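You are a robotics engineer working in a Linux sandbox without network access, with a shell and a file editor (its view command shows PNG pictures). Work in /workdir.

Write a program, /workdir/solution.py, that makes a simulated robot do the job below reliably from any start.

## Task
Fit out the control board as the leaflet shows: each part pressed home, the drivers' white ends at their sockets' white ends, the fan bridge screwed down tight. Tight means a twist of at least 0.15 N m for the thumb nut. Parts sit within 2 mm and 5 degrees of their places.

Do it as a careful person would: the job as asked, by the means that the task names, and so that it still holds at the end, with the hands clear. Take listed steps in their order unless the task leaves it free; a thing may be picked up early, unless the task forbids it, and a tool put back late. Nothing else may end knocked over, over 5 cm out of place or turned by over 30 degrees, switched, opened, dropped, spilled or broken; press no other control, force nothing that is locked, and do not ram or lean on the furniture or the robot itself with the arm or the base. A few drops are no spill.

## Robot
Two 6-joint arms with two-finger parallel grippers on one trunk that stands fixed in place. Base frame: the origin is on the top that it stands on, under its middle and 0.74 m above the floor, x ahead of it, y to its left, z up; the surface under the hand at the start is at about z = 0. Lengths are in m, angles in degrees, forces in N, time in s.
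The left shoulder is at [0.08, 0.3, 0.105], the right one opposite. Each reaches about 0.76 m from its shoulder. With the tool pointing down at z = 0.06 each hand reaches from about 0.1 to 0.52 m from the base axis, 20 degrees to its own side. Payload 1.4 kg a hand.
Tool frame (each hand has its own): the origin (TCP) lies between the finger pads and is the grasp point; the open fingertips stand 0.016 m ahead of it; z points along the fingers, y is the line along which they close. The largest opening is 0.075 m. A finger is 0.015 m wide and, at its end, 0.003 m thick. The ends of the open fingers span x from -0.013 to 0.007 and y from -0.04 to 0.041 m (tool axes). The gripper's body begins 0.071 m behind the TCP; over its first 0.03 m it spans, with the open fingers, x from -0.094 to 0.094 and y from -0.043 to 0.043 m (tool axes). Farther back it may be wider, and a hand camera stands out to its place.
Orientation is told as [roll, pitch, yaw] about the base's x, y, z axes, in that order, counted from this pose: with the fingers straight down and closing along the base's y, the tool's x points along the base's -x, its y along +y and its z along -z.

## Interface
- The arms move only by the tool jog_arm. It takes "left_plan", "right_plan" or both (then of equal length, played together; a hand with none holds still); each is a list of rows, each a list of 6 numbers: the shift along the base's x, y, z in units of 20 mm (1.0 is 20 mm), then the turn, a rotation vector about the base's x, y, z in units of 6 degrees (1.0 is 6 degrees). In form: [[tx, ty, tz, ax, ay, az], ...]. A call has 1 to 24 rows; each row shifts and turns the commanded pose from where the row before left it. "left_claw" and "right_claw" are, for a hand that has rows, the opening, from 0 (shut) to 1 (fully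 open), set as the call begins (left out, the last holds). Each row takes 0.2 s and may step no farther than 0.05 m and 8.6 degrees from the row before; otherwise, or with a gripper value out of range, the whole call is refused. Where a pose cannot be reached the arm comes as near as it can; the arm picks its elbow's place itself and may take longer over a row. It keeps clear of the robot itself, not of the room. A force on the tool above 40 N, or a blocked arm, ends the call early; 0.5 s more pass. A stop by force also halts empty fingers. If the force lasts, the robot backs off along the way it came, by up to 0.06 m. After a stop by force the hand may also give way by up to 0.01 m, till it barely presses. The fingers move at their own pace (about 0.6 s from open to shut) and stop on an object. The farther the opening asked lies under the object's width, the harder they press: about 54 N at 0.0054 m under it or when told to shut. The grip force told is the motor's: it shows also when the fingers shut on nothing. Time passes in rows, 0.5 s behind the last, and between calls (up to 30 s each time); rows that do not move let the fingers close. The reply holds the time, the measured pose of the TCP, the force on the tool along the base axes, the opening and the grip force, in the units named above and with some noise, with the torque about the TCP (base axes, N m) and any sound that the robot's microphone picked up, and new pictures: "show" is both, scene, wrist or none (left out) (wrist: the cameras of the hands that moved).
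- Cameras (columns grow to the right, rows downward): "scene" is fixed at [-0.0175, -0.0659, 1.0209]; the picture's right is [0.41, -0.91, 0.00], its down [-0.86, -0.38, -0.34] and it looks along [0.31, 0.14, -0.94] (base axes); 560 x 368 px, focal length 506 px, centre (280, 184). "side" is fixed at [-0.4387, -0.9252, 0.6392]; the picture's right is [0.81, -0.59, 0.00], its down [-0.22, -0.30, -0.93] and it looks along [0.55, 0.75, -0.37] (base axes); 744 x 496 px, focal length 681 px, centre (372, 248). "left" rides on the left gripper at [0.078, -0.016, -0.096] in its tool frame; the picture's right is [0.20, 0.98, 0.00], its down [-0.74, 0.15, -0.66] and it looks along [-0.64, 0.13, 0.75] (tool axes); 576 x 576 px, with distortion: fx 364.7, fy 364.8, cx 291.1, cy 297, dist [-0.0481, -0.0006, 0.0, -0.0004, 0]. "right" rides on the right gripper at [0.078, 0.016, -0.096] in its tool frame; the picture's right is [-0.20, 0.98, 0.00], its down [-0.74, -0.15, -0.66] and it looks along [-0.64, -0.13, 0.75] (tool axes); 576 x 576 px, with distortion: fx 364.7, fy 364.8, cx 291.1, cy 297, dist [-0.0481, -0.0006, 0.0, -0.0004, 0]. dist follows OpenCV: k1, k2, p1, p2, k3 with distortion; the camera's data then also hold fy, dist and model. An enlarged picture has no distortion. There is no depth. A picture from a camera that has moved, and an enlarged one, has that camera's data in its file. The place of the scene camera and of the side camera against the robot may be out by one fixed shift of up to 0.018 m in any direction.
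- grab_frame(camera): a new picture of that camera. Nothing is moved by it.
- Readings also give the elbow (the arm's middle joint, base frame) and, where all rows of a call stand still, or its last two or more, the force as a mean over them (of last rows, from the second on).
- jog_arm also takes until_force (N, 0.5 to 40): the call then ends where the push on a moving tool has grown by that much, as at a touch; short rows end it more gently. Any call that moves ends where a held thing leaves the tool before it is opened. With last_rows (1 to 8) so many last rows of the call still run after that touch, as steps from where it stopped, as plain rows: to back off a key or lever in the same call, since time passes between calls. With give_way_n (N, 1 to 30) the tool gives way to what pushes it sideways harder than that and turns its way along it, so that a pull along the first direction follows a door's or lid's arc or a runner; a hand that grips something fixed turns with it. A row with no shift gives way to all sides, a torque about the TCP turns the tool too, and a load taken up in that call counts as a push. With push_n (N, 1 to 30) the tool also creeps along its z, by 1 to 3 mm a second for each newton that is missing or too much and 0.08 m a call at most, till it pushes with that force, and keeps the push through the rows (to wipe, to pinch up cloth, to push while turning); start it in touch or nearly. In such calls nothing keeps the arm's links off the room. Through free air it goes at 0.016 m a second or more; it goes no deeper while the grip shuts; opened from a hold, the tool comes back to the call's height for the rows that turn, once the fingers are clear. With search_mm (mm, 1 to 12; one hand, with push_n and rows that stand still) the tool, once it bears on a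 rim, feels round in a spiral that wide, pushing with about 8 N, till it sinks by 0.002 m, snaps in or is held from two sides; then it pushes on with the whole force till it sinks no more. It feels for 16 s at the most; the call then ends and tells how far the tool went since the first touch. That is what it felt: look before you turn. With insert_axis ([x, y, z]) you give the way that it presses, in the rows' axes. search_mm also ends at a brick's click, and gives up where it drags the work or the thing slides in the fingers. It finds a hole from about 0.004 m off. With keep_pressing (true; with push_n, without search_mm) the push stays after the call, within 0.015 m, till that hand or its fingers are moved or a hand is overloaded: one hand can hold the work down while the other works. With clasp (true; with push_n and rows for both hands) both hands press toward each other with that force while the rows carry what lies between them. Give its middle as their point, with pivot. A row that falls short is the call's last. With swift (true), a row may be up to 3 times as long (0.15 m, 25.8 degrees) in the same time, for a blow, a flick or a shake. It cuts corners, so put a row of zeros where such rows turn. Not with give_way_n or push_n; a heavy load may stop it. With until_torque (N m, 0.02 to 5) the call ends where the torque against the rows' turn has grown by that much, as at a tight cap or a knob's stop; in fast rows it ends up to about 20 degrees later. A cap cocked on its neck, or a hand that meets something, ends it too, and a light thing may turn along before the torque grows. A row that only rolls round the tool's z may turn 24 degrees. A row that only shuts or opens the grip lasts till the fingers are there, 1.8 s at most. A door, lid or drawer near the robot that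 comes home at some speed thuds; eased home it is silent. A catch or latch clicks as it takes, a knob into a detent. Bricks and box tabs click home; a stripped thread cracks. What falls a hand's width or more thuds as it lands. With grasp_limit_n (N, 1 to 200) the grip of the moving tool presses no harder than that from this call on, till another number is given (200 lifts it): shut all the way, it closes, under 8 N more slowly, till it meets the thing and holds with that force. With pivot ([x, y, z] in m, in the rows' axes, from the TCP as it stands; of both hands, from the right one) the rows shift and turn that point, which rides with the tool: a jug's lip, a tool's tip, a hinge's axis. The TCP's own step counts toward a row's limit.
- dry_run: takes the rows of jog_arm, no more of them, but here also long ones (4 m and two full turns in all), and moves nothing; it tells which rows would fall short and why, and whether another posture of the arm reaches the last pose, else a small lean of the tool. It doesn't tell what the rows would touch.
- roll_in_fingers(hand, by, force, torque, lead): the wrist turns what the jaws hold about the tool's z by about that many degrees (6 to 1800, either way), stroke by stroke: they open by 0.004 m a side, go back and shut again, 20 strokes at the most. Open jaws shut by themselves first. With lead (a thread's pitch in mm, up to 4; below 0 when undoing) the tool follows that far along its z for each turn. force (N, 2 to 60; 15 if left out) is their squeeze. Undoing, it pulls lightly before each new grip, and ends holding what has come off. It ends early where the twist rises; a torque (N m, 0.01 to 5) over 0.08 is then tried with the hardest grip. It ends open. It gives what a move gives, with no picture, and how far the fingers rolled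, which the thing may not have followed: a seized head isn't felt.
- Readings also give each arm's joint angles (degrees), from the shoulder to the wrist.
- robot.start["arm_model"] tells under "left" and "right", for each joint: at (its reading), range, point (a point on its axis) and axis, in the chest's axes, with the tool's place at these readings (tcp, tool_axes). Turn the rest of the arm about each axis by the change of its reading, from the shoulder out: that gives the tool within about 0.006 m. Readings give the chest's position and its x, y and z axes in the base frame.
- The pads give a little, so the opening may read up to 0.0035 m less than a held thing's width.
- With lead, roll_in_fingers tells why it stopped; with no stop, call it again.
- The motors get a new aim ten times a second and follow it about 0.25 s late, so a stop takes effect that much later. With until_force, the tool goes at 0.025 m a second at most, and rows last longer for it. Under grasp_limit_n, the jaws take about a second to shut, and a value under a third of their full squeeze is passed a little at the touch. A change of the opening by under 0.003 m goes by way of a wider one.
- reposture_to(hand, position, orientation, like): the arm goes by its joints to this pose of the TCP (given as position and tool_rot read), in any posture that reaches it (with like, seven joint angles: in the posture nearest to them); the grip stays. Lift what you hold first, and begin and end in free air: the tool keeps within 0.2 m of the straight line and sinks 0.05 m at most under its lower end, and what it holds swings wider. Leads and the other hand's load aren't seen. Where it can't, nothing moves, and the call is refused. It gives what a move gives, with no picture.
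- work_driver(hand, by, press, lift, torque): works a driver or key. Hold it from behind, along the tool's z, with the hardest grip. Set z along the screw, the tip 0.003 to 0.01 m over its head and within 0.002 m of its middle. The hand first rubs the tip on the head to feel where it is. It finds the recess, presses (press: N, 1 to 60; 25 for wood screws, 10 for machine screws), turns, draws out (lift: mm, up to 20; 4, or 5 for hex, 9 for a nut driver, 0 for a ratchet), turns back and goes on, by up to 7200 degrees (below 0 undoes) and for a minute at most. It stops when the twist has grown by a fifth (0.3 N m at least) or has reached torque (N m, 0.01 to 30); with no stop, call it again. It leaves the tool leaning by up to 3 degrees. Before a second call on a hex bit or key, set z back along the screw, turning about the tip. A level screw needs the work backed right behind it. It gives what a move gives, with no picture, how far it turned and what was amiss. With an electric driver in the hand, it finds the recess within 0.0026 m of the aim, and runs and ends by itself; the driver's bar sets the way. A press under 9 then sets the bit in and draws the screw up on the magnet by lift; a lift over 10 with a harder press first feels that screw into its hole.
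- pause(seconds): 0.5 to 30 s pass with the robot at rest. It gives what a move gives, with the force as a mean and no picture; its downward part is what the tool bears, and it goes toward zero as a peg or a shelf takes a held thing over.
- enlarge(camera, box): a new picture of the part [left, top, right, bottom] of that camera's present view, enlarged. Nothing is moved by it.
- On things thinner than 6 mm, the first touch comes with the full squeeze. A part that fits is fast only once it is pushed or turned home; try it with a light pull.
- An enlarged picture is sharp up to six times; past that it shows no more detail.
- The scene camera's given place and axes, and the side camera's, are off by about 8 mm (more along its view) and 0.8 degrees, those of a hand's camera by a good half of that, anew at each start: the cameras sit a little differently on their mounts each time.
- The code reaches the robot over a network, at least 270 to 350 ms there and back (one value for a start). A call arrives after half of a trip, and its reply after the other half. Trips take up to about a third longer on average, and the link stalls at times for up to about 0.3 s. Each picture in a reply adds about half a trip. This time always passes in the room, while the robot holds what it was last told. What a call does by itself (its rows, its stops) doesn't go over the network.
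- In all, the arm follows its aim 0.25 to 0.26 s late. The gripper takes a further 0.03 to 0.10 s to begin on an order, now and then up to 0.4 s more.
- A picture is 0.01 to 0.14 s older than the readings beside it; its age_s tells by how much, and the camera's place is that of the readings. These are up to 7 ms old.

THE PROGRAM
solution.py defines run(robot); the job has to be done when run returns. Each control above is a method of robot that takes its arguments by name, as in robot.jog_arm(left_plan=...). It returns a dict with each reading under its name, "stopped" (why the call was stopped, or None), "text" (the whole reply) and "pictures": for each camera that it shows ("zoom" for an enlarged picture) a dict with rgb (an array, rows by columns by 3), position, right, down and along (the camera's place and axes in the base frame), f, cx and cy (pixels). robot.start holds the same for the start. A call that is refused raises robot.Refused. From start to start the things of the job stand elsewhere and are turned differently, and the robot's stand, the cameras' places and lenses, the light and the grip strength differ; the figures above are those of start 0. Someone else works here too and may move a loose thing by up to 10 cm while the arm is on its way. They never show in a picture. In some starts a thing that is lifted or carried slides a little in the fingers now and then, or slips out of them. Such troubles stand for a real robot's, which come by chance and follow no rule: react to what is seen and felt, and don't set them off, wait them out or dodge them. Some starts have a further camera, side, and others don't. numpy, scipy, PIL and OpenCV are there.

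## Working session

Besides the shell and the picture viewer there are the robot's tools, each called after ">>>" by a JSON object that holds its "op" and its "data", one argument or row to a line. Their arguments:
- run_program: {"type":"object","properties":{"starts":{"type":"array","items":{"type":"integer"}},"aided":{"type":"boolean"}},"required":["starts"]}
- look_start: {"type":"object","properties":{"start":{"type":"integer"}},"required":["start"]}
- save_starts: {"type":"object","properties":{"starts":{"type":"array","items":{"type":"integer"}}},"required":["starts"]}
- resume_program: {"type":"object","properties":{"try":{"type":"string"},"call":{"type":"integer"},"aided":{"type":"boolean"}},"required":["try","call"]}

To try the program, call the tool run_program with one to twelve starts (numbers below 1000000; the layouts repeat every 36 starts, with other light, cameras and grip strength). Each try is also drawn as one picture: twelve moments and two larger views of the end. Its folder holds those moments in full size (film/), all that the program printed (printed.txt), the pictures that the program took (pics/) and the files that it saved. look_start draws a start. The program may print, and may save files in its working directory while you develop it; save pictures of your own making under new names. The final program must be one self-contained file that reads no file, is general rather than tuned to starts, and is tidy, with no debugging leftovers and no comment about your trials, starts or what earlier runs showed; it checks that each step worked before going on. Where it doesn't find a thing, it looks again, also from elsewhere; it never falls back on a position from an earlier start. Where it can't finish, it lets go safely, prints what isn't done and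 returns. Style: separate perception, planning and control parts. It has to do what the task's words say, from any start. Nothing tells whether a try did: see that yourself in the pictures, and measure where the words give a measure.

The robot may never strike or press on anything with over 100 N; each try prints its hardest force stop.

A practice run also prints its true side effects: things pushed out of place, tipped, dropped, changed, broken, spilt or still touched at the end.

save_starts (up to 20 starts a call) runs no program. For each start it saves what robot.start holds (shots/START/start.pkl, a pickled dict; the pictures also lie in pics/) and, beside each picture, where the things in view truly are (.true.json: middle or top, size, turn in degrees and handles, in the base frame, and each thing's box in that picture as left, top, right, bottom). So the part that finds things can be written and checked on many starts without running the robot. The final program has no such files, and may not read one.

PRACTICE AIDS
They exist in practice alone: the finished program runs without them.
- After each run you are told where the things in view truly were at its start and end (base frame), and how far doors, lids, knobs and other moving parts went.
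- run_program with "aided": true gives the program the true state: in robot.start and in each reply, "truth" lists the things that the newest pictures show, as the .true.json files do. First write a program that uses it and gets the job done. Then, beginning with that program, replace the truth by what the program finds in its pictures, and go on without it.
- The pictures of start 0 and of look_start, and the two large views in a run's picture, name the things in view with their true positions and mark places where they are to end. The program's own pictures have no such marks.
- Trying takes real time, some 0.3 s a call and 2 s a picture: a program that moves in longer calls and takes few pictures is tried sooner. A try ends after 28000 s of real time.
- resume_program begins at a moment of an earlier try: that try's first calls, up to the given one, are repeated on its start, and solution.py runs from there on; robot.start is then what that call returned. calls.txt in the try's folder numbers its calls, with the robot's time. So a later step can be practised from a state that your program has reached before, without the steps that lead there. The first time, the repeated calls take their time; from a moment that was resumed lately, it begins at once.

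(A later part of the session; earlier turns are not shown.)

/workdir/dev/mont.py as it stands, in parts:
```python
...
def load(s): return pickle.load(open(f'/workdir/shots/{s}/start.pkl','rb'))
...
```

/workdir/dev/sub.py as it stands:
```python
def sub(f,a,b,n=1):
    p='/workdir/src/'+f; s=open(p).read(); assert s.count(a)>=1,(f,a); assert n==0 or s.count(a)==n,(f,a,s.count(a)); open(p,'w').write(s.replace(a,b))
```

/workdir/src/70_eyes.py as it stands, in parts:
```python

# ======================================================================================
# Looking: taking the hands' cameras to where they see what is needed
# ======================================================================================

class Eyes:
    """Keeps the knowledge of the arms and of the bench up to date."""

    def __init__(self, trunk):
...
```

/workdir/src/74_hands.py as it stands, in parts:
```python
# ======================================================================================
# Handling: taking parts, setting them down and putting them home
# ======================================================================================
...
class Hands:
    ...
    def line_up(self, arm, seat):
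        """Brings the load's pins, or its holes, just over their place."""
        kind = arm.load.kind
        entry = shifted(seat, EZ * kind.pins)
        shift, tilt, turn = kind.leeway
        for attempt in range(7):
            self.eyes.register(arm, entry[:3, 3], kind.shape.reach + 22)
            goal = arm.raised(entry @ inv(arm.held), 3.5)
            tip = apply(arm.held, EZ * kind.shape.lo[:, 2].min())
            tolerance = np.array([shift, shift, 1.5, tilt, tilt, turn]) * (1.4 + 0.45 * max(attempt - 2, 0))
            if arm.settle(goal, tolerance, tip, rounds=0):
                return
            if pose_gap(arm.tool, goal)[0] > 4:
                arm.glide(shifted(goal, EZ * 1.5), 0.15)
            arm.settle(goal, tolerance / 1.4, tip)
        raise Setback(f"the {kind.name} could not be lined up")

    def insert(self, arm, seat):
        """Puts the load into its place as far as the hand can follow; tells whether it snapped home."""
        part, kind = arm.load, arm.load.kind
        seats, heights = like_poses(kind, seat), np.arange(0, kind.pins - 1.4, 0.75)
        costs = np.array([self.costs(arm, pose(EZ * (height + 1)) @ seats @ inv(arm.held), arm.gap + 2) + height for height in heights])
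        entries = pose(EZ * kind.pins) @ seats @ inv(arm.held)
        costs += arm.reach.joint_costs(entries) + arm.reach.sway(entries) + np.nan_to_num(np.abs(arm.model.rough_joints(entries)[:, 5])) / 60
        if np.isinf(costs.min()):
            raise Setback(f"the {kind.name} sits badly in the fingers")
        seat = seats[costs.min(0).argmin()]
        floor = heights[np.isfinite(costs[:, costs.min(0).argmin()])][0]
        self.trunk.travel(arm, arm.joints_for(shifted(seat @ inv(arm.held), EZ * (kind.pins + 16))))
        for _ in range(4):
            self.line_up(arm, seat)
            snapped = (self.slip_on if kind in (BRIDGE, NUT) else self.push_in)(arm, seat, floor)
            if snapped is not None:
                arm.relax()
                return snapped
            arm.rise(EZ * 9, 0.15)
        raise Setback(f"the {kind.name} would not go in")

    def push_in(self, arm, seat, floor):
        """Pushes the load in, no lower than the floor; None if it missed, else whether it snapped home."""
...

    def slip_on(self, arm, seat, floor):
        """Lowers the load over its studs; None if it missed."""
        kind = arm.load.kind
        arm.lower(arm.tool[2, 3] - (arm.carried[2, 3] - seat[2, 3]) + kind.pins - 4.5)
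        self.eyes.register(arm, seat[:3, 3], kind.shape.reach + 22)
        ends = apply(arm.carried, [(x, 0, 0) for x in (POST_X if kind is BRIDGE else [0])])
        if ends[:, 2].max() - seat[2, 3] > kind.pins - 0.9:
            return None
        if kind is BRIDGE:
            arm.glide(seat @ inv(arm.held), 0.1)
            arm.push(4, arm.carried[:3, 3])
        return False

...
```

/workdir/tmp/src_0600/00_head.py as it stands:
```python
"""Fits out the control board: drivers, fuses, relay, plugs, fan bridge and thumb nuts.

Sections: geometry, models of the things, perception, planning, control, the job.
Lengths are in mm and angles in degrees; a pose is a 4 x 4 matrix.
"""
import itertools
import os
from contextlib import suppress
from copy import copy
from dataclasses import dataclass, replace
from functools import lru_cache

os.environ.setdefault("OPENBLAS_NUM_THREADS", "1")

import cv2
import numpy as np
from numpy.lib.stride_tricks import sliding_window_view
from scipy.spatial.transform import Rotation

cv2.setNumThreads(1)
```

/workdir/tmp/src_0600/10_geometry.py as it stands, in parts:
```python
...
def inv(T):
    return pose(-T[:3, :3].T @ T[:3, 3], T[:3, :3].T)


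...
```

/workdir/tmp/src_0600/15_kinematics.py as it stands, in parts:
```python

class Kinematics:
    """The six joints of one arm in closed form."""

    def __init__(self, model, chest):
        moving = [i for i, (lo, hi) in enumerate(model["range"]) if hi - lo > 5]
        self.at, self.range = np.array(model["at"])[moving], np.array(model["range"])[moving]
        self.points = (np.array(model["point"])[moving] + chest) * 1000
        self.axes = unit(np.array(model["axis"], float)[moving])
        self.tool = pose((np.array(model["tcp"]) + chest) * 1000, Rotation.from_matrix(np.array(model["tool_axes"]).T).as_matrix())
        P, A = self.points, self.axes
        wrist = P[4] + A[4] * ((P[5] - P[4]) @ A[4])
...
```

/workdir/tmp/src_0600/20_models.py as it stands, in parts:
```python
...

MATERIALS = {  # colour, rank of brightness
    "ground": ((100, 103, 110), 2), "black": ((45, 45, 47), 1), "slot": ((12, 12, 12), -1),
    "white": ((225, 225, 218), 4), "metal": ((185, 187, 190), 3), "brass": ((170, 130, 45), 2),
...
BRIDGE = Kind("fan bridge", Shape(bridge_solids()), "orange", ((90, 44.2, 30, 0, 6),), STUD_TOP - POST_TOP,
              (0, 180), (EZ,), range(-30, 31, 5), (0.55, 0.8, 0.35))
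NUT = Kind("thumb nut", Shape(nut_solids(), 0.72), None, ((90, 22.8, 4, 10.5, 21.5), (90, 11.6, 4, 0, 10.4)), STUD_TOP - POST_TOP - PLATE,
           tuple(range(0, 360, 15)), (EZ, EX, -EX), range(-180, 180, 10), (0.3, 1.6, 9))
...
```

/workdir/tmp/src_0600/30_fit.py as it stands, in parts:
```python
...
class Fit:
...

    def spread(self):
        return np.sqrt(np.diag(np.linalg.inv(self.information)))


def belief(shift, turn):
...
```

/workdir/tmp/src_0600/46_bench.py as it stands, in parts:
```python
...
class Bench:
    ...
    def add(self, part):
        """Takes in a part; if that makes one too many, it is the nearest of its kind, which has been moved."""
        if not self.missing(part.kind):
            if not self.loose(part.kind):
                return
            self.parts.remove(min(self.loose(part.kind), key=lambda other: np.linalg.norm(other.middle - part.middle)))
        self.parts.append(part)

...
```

```bash
cd /workdir && cp -r src tmp/src_0700 && cat > dev/p1.py <<'EOF'
exec(open('/workdir/dev/sub.py').read())
sub('30_fit.py','''
    def spread(self):
        return np.sqrt(np.diag(np.linalg.inv(self.information)))
''','')
sub('74_hands.py','''        part, kind = arm.load, arm.load.kind
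        seats, heights''','''        kind = arm.load.kind
        seats, heights''')
sub('74_hands.py','''            snapped = (self.slip_on if kind in (BRIDGE, NUT) else self.push_in)(arm, seat, floor)
''','''            snapped = self.slip_on(arm, seat) if kind in (BRIDGE, NUT) else self.push_in(arm, seat, floor)
''')
sub('74_hands.py','''    def slip_on(self, arm, seat, floor):
        """Lowers the load over its studs; None if it missed."""''','''    def slip_on(self, arm, seat):
        """Lowers the load over its studs; None if it missed, else False, as nothing snaps."""''')
sub('15_kinematics.py','''

class Kinematics:''','''

# ======================================================================================
# Kinematics
# ======================================================================================

class Kinematics:''')
sub('00_head.py','''Sections: geometry, models of the things, perception, planning, control, the job.
''','''The hands' cameras first find the board, which also calibrates the arms, and then the parts. Each part is
taken, turned over on the table where need be, lined up by sight, put home and checked, in the leaflet's order.

Sections: geometry, kinematics, models of the things, perception, planning, control, the job.
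''')
sub('70_eyes.py','# Looking: taking','# Control: taking')
sub('74_hands.py','# Handling: taking parts','# Control: taking parts')
sub('20_models.py','''MATERIALS = {  # colour, rank of brightness
''','''MATERIALS = {  # colour, rank of brightness; the first stands for whatever lies behind a shape
''')
EOF
python3 dev/p1.py; cat > dev/wrap.py <<'EOF'
import ast,glob,io,tokenize,sys
W=120
def wrap_once(text,skip):
    lines=text.split('\n'); toks=list(tokenize.generate_tokens(io.StringIO(text).readline))
    for ln,line in enumerate(lines,1):
        if len(line)<=W or line in skip: continue
        stack=[]; opts=[]; prev=None
        for t in toks:
            if t.start[0]>ln: break
            if t.start[0]==ln and stack and prev is not None and prev.start[0]==ln and t.type not in (tokenize.NL,tokenize.NEWLINE,tokenize.COMMENT):
                pen=None
                if t.string in('for','if') : pen=0 if t.string=='for' else 0.5
                elif t.string in('and','or'): pen=1
                elif prev.string==',' and t.string not in ')]}': pen=1.5
                elif t.string in '+-*/@|&' and t.type==tokenize.OP and line[t.start[1]-1]==' ' and line[t.end[1]]==' ': pen=2.5 if t.string in '+-|' else 5
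                if pen is not None:
                    head=line[:t.start[1]].rstrip(); tail=line[t.start[1]:]; col=stack[-1]
                    infor=line[:t.start[1]].rfind(' for ')>line[:t.start[1]].rfind(' in ') and prev.string==','
                    if len(head)<=W and col+len(tail)<=W and not infor:
                        opts.append((len(stack)*3+pen+(len(tail)<14)*3+max(0,col-70)/12-len(head)/200,head,' '*col+tail))
            if t.type==tokenize.OP and t.string in '([{': stack.append(t.end[1])
            if t.type==tokenize.OP and t.string in ')]}': stack.pop()
            prev=t
        if not opts or min(opts)[0]>8.2: skip.add(line); continue
        _,a,b=min(opts); lines[ln-1:ln]=[a,b]; return '\n'.join(lines)
for f in sorted(glob.glob('/workdir/src/*.py')):
    text=old=open(f).read(); skip=set()
    while (new:=wrap_once(text,skip)): text=new
    assert ast.dump(ast.parse(text))==ast.dump(ast.parse(old)); open(f,'w').write(text)
EOF
cp -r src tmp/src_0701; python3 dev/wrap.py; diff -r tmp/src_0701 src | grep '^>' | cut -c3-; echo; echo ==== LEFT; awk 'length>120 {print FILENAME":"FNR":"$0}' src/*.py | sed 's#src/##'
```

```text
        self.tool = pose((np.array(model["tcp"]) + chest) * 1000,
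                         Rotation.from_matrix(np.array(model["tool_axes"]).T).as_matrix())
    solids = [block(0, 0, 18.55, 4.2, 0, 10.3, colour, radius=0.4),
              block(0, 0, 19.1, 4.9, 10.3, 12.4, colour, radius=0.4)]
        solids += [marking(circle(76 * side, 0, 6.6), 2, PLATE + 0.2, 1, "black"),
                   block(x, 0, 39.7, 39.7, PLATE, 14, "black"),
        solids += [marking(circle(x + a, b, 4.5, 12), 2, 14.3, 1, "metal", fine=True) for a in (-16, 16)
                   for b in (-16, 16)]
    solids = [block(0, 3, 180, 114.6, -1.6, 0, "pcb"),
              block(0, 3, 196, 124, -BOARD_HEIGHT, 6 - BOARD_HEIGHT, "pcb", radius=2)]
        solids += [block(x, BACK_ROW - 13.27, 18.9, 2.55, 0, 8.45, "white"),
                   Solid(circle(x, 54, 6.35), 2, 0, 7.5, "metal", radius=0.4)]
                   marking(circle(x, BACK_ROW, 3.1), 2, STUD_TOP, 1, "white"),
                   marking(circle(np.sign(x) * 94.1, 3, 6), 2, -8, 1, "metal")]
                       marking(rectangle(first + 6 * k, y, 2.14, 1.7), 2, 0.63, 1, "tan"
                               if y and k % 2 == 0 else "black", fine=True)]
        solids += [block(x, y, width, depth, 5, top, "metal"),
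                   marking(rectangle(x, y, width - 8, depth - 8), 2, top, 1, "black")]
BLUE_FUSE, RED_FUSE = (Kind(f"{name} fuse", Shape(fuse_solids(colour)), colour,
                            ((0, 19.1, 4.6, 0, 12.4), (90, 4.9, 18, 0, 12.4)),
                            6.5, (0, 180), (rot(3 * EX) @ EY, rot(-3 * EX) @ -EY))
                       for name, colour in (("blue", "sky"), ("red", "red")))
NUT = Kind("thumb nut", Shape(nut_solids(), 0.72), None, ((90, 22.8, 4, 10.5, 21.5), (90, 11.6, 4, 0, 10.4)),
           STUD_TOP - POST_TOP - PLATE,
    [("relay", RELAY, (RELAY_X, FRONT_ROW, 11))]
         + [(f"{name} plug", PLUG, (x, FRONT_ROW, 10)) for name, x in zip(("BED", "HEAD"), PLUG_X)],
        sections = [[(x, side * (opening / 2 + y))
                     for x, y in ((back, inner), (front, inner), (front, outer), (back, outer))]
        solids += [Solid(sections[i], 2, FINGER[i, 0], FINGER[i + 1, 0], "black", ending=sections[i + 1])
                   for i in range(len(FINGER) - 1)]
        shade = np.where(order[:, None] == 0, np.abs(shade),
                         np.maximum(shade * order[:, None], -0.25 * shade * order[:, None]))
        direction = np.round(np.degrees(np.arctan2(outline.normals[:, 1], outline.normals[:, 0]))
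                             / 22.5).astype(int) % 8
        weights = np.r_[np.where(outline.materials[0] == outline.materials[1], 0.8, 1.5),
                        np.full(len(inner), 2.25 * COLOUR_WEIGHT)]
        return camera, np.hstack(columns
                                 + [rigid_jacobian(pose(self.kinematics.base), point), rigid_jacobian(camera, point)])
    patches = [rectangle_round(view.on_level(outline, 8.0))
               for outline in patches_of(green, 10 * view.f / view.depth(near))]
            yield from search_shape(view, BOARD, None, eye + (apply(guess, BOARD.centre) - eye) * scale,
                                    rotations, 48, blockers)
            best = fit_shape(view, BOARD, max(fits, key=lambda fit: fit.evidence).pose, loose, reach=3,
                             blockers=blockers)
    return min((difference(where, each) for each in like_poses(kind, wanted)),
               key=lambda step: np.linalg.norm(step[3:]))
        for start in search_shape(view, kind.shape, kind.colour, apply(expected, kind.shape.centre), rotations,
                                  radius, blockers):
        found += [fit_in_views(views, best.kind, best.pose @ middle @ pose(rotation=turn) @ inv(middle), 7)
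                  for turn in turned]
    return tuple(np.clip(((points[..., k] - CELLS[0, 0, k]) / CELL + 0.5).astype(int), 0, NOWHERE.shape[k] - 1)
                 for k in (0, 1))
        cream = (warmth > np.percentile(np.r_[warmth[grey & dull], 0], 30)
                 + 0.11) & (saturation < 0.42) & (brightness > 0.85 * self.ground)
        shades = {"pink": light * pink, "metal": light * (saturation < 0.3) * ~pink,
                  "orange": likeness(image, "orange")}
            rings = [cv2.warpAffine(grey, np.c_[np.eye(2), offset / CELL], grey.shape[::-1])
                     for offset in circle(0, 0, 14, 12)]
        marked = (marks > 0.3) & visible & ~self.paper & ~grown(union(self.shadow(corners, height)
                                                                      for corners in known), 3)
            if np.ptp(CELLS[region],
                      axis=0).max() < 62 and usable[cell_of(middle)] and worth > (4 if cue == "hole" else 35):
    face, _ = shape.cast(pose((0, 0, 1e4), rot(EX * 180)) @ pose(rotation=rot(EZ * heading)),
                         grid.reshape(-1, 2) * (1e-4, -1e-4))
    scores = np.array([cv2.filter2D(layer, -1, pattern, borderType=cv2.BORDER_CONSTANT)
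                       for pattern in patterns]) * WORK_AREA[::2, ::2]
                fits += [fit_shape(chart.view, shape, start, belief((8, 8, 1), (0.4, 0.4, 5)), 8, chart.blockers)
                         for start in starts]
    return max((fit for fit in fits if fit.support > 0.65 and fit.evidence > 90),
               key=lambda fit: fit.evidence, default=None)
        self.to_clutter, self.to_tall = (distance_to(mask) - distance_to(~mask)
                                         for mask in (clutter, grown(grown(tall, -8), 8)))
        return np.minimum(low,
                          self.to_tall[cell_of(points - EX * points[..., 2:] * np.tan(self.LEAN))] * np.cos(self.LEAN))
        return sum(each is kind for step in STEPS
                   for _, each, _ in step) - sum(part.kind is kind for part in self.parts)
        things = [(part.kind.shape, part.pose)
                  for part in self.parts if part not in without] + list(self.fixtures.items())
        return [part.corners for part in self.parts] + [apply(where, shape.corners)
                                                        for shape, where in self.fixtures.items()]
            under = (np.abs(apply(inv(where), point) - (shape.lo + shape.hi) / 2) < (shape.hi - shape.lo)
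                     / 2)[:, :2].all(1)
    return [(Shape([block(0, 0, 2 * half[0], 2 * half[1], -half[2], half[2], "black")]), where)
            for where, half in boxes]
        own = (np.linalg.norm(from_shoulder - share[..., None] * upper[:, None], axis=2) - hand[::4, 3]
               - np.interp(share, (0.15, 0.3), (38, 30))).min(1)
        return np.where((margin > 2.5) & (folded < 1.7),
                        (np.maximum(9 - margin, 0) / 6) ** 2 + folded ** 2 + shunned, np.inf)
        plain = [(np.zeros(6), *option)
                 for option in sorted(itertools.product((0, 50, 110), (0, 48, 66, 100, 160)), key=sum)]
    speeds = np.minimum(1.0,
                        0.35 * np.minimum(np.arange(count), np.arange(count)[::-1]) + 0.3) if ease else np.ones(count)
            places += [(x, np.max((height - 0.9 + (FINGER_CORNERS - EX * x) @ slope) / slope[2]))
                       for x in np.arange(-12, 8, 1.0)]
    gaps = (up[:, 0] * x - np.abs(up[:, 1]) * (y + grasps.widths[:, None] / 2) + up[:, 2] * z + up[:, 3]
            - margin).min(1)
        costs = np.array([[cost_of(reach, boxes, each) for reach, boxes in zip(self.reaches, self.boxes)]
                          for each in poses])
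                costs += np.minimum(grasp_costs(reach, self.grasps, shifted(source, share * slide), boxes, 0, 12,
                                                costs < np.inf), 30) / 3
            partly = grasp_costs(reach, self.grasps, shifted(goal, EZ * (self.kind.pins - 4)), boxes, RELEASE_OPENING,
                                 8, np.isinf(home))
        return Move(float(table[arm, grasp]) + SET_DOWN_COST * (not final), arm, self.grasps.poses[grasp],
                    self.grasps.widths[grasp],
            poses = np.array([resting_pose(self.kind, spot, up, heading) for spot in self.spots
                              for heading in range(0, 360, 20)])
                    found = reach.costs(tools, reach.hand(width + SPARE_OPENING)[::-3], boxes, 25,
                                        comfort=16, table=False)
        return min((move for move in moves if move.cost < np.inf),
                   key=lambda move: move.cost - 12 * move.target[2, 2], default=None)
        moves = [move
                 for move in self.through(vetted, sources, [where[2, :3]]) if move.cost < np.inf] if self.spots else []
        return replace(min(moves, key=lambda move: move.cost - np.log(ease(move) + 1e-9)),
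                       rough=True) if moves else None
            best = min([best] + [replace(first, cost=first.cost + rest) for first, rest in zip(firsts, onward)],
                       key=lambda move: move.cost)
        return [(gripper_shape(round(self.gap)), self.tool)] + ([(self.load.kind.shape, self.carried)]
                                                                if self.load else [])
        path = np.concatenate([resample(np.array(pair), self.kinematics, 1.12)[1:]
                               for pair in zip(path[:-1], path[1:])])
        self.call("reposture_to", hand=self.side, position=position, orientation=angles,
                  like=np.insert(q, 2, 0.0).tolist())
        self.follow([self.q] + [self.reach.lifted(self.q, shift * share) for share in (0.25, 0.5, 0.75, 1)],
                    pace, dwell=1)
        self.lead = {way: way * np.clip(way * lead, least * self.FRICTION, most * self.FRICTION)
                     for way, lead in self.lead.items()}
                options.append((np.sum(left ** 2) + np.sum((A * self.STEP_ERROR) ** 2)
                                + 100 * max(left.max() - 0.7, 0), step))
            if way * (command[1]
                      - self.q[1]) > self.FRICTION[1] + 0.6 and abs(self.q[1] - before) < 0.15 + (not attempt) * 9:
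        self.body = [box_between(pose(), (-55, -55, 0), (55, 55, 95)),
                     box_between(pose((0, 0, 60), rot(EY * -19)), (-25, -25, 0), (20, 25, 600)),
        feet = [box_between(foot, *(((-30, -30, 0), (30, 30, 100)) if snug else ((-45, -45, 0), (55, 45, 140))))
                for foot in self.feet]
        return self.bench.boxes([*without, arm.load]) + self.body + feet + other.reach.bulk(self.parking(other)
                                                                                            if parked else other.q)
        options = [(q, sight)
                   for q, sight in zip(model.rough_joints(tools), sights) if np.abs(q - tried).max(1).min() > 15]
        tools, _ = arm.reach.viewpoints(np.minimum(target, (470, 999, 0)), (220, 250, 285, 320),
                                        self.trunk.boxes(arm), 14)
            worth.append((weights @ in_sight(view, clear, points) + 1e-3) / (1 + again)
                         / (1 + np.abs(q - arm.q).max() / 400))
            alike = [BOARD] if kind is PLUG and not thorough else [solid for solid in BOARD.solids
                                                                   if solid.material in lookalikes]
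                seeds = [seed for seed in chart.seeds(cue, known)
                         if all(np.linalg.norm(seed - other) > 7 for other in tried)]
                kinds = [k for k in SMALL_KINDS
                         if k is kind or kind.colour and k.colour and likeness(middle, k.colour).mean() > 0.08]
                sightings = [each for each in sightings
                             if all(np.linalg.norm(each.part.middle - p.middle) > 9 for p in bench.parts)]
        doubtful = not self.bench.missing(part.kind) or part.kind is PLUG and part.corners[:,
                                                                                           2].min() > BOARD_HEIGHT + 7
            boxes = self.trunk.boxes(arm, [part]) + [box_between(pose(centre * (1, 1, 0)), (-size, -size, 0),
                                                                 (size, size, centre[2] + 20))]
            tools, sights = arm.reach.viewpoints(centre, (170, 200, 235, 280)
                                                 if size < 40 else (220, 260, 300), boxes, 12)
            cost = (np.degrees(np.arccos(-sights[:, 2])) / 12
                    - 2.7) ** 2 + np.linalg.norm(tools[:, :3, 3] - centre, axis=1) / 70
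            fit = fit_shape(view, kind.shape, fit.pose, belief((0.5, 0.2, 0.5), (0.5, 1.5, 0.5)), 1.0, hand,
                            expected=arm.held)
        marks = [(BOARD, self.bench.board)] + [(BRIDGE.shape, part.pose)
                                               for part in self.bench.parts if part.home and part.kind is BRIDGE]
                fit = max(fit, fit_shape(view, shape, where, belief(3, 0.5), 7.0, blockers),
                          key=lambda each: each.evidence)
        if np.any(np.array(pose_gap(goal, planned)) > 4) and np.isinf(self.costs(arm, shifted(goal, 2 * EZ)[None],
                                                                                 opening, [part])):
        targets = [resting_pose(part.kind, spot, up, heading) for up in part.kind.rests for spot in spots
                   for heading in range(0, 360, 20)]
        costs = np.min([self.costs(arm, pose(EZ * drop) @ targets @ inv(arm.held), arm.gap + RELEASE_OPENING) + drop
                        for drop in (2.5, 6)], axis=0)
        costs = np.array([self.costs(arm, pose(EZ * (height + 1)) @ seats @ inv(arm.held), arm.gap + 2) + height
                          for height in heights])
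        tools = np.array([pose(top, seat[:3, :3] @ rot(EZ * heading) @ rot(EY * lean) @ DOWN) @ pose(-FINGERTIPS)
                          for heading, lean in turns])
        costs = np.array([self.costs(arm, tools, opening, [part], part.kind.pins + 4) + np.abs(turns[:, 1]) / 2
                          + self.trunk.is_parked(arm)
        arm, (_, run) = max(zip(self.trunk.arms, plans),
                            key=lambda option: option[1][0] - 30 * self.trunk.is_parked(option[0]))
        hindering = [other for other in others
                     if box_gaps(other.corners[None], np.zeros(len(other.corners)), target, 9).min() < 4]
        return [MovePlanner([arm.reach for arm in self.trunk.arms], part.kind, grasps, boxes,
                            self.bench.board, spots, spare)
            return min(np.linalg.norm(other.middle - point)
                       for point in (part.middle, seat[:3, 3])) - other.kind.shape.reach

==== LEFT
46_bench.py:92:        """How much each cell shows a cue (a colour, a gleam or a nut's hole), and the height at which the cells are taken."""
46_bench.py:251:        """Sets a part's height so that it rests on what is under it, if it nearly does; with `flat`, a flat one's tilt too."""
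50_space.py:84:        """Distances of hand and arm to each box, the terrain, the arm itself and the table, for a stack of tool poses."""
50_space.py:118:        """How awkward each tool pose is, with a straight lift from it: 0 in open space, infinite where it can't be had."""
55_grasps.py:29:    """For a part that rests flat, the places of a face's middle in the tool's frame at which the fingertips just clear the table."""
55_grasps.py:42:    for family, ((heading, width, length, bottom, top), flip, lean) in enumerate(itertools.product(kind.holds, flips, kind.leans)):
55_grasps.py:48:        grid = np.array(list(itertools.product(np.linspace(-0.47, 0.47, 15) * length, np.linspace(-0.47, 0.47, 15) * (top - bottom))))
55_grasps.py:208:        """The best move that sets the part down elsewhere, or None; set down on a slant, it tips the rest of the way."""
55_grasps.py:215:        """A rough move that takes the part, as it lies, to where there is more room; `possible` vets each arm's tool poses."""
60_control.py:36:        self.shifts = 0.02 * np.eye(6, 7)  # normal equations for the shifts between the camera's told place and the readings
60_control.py:45:        """The tool's reading when a picture was taken. The camera's told place is off by fixed shifts, which are learned."""
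60_control.py:288:        """Whether an arm keeps clear of the robot's body at a tool pose and over it; where it is folded up, the robot is asked."""
70_eyes.py:246:        """Trims the arm's pose by a view of the board, or of the bridge that hides it, and measures any load; gives the view."""
74_hands.py:156:        costs += arm.reach.joint_costs(entries) + arm.reach.sway(entries) + np.nan_to_num(np.abs(arm.model.rough_joints(entries)[:, 5])) / 60
74_hands.py:200:        """Brings the fingertips, a little apart, over a part that stands in its place; gives the arm and the tool's pose on the part."""
74_hands.py:254:        """Grips a nut, turns it through these tool poses or till it is tight, lets go and turns back; tells if it is tight."""
80_job.py:14:    return offset is not None and np.hypot(*offset[:2]) < 1.9 and abs(offset[2]) < 1.4 and np.linalg.norm(offset[3:5]) < 4
```

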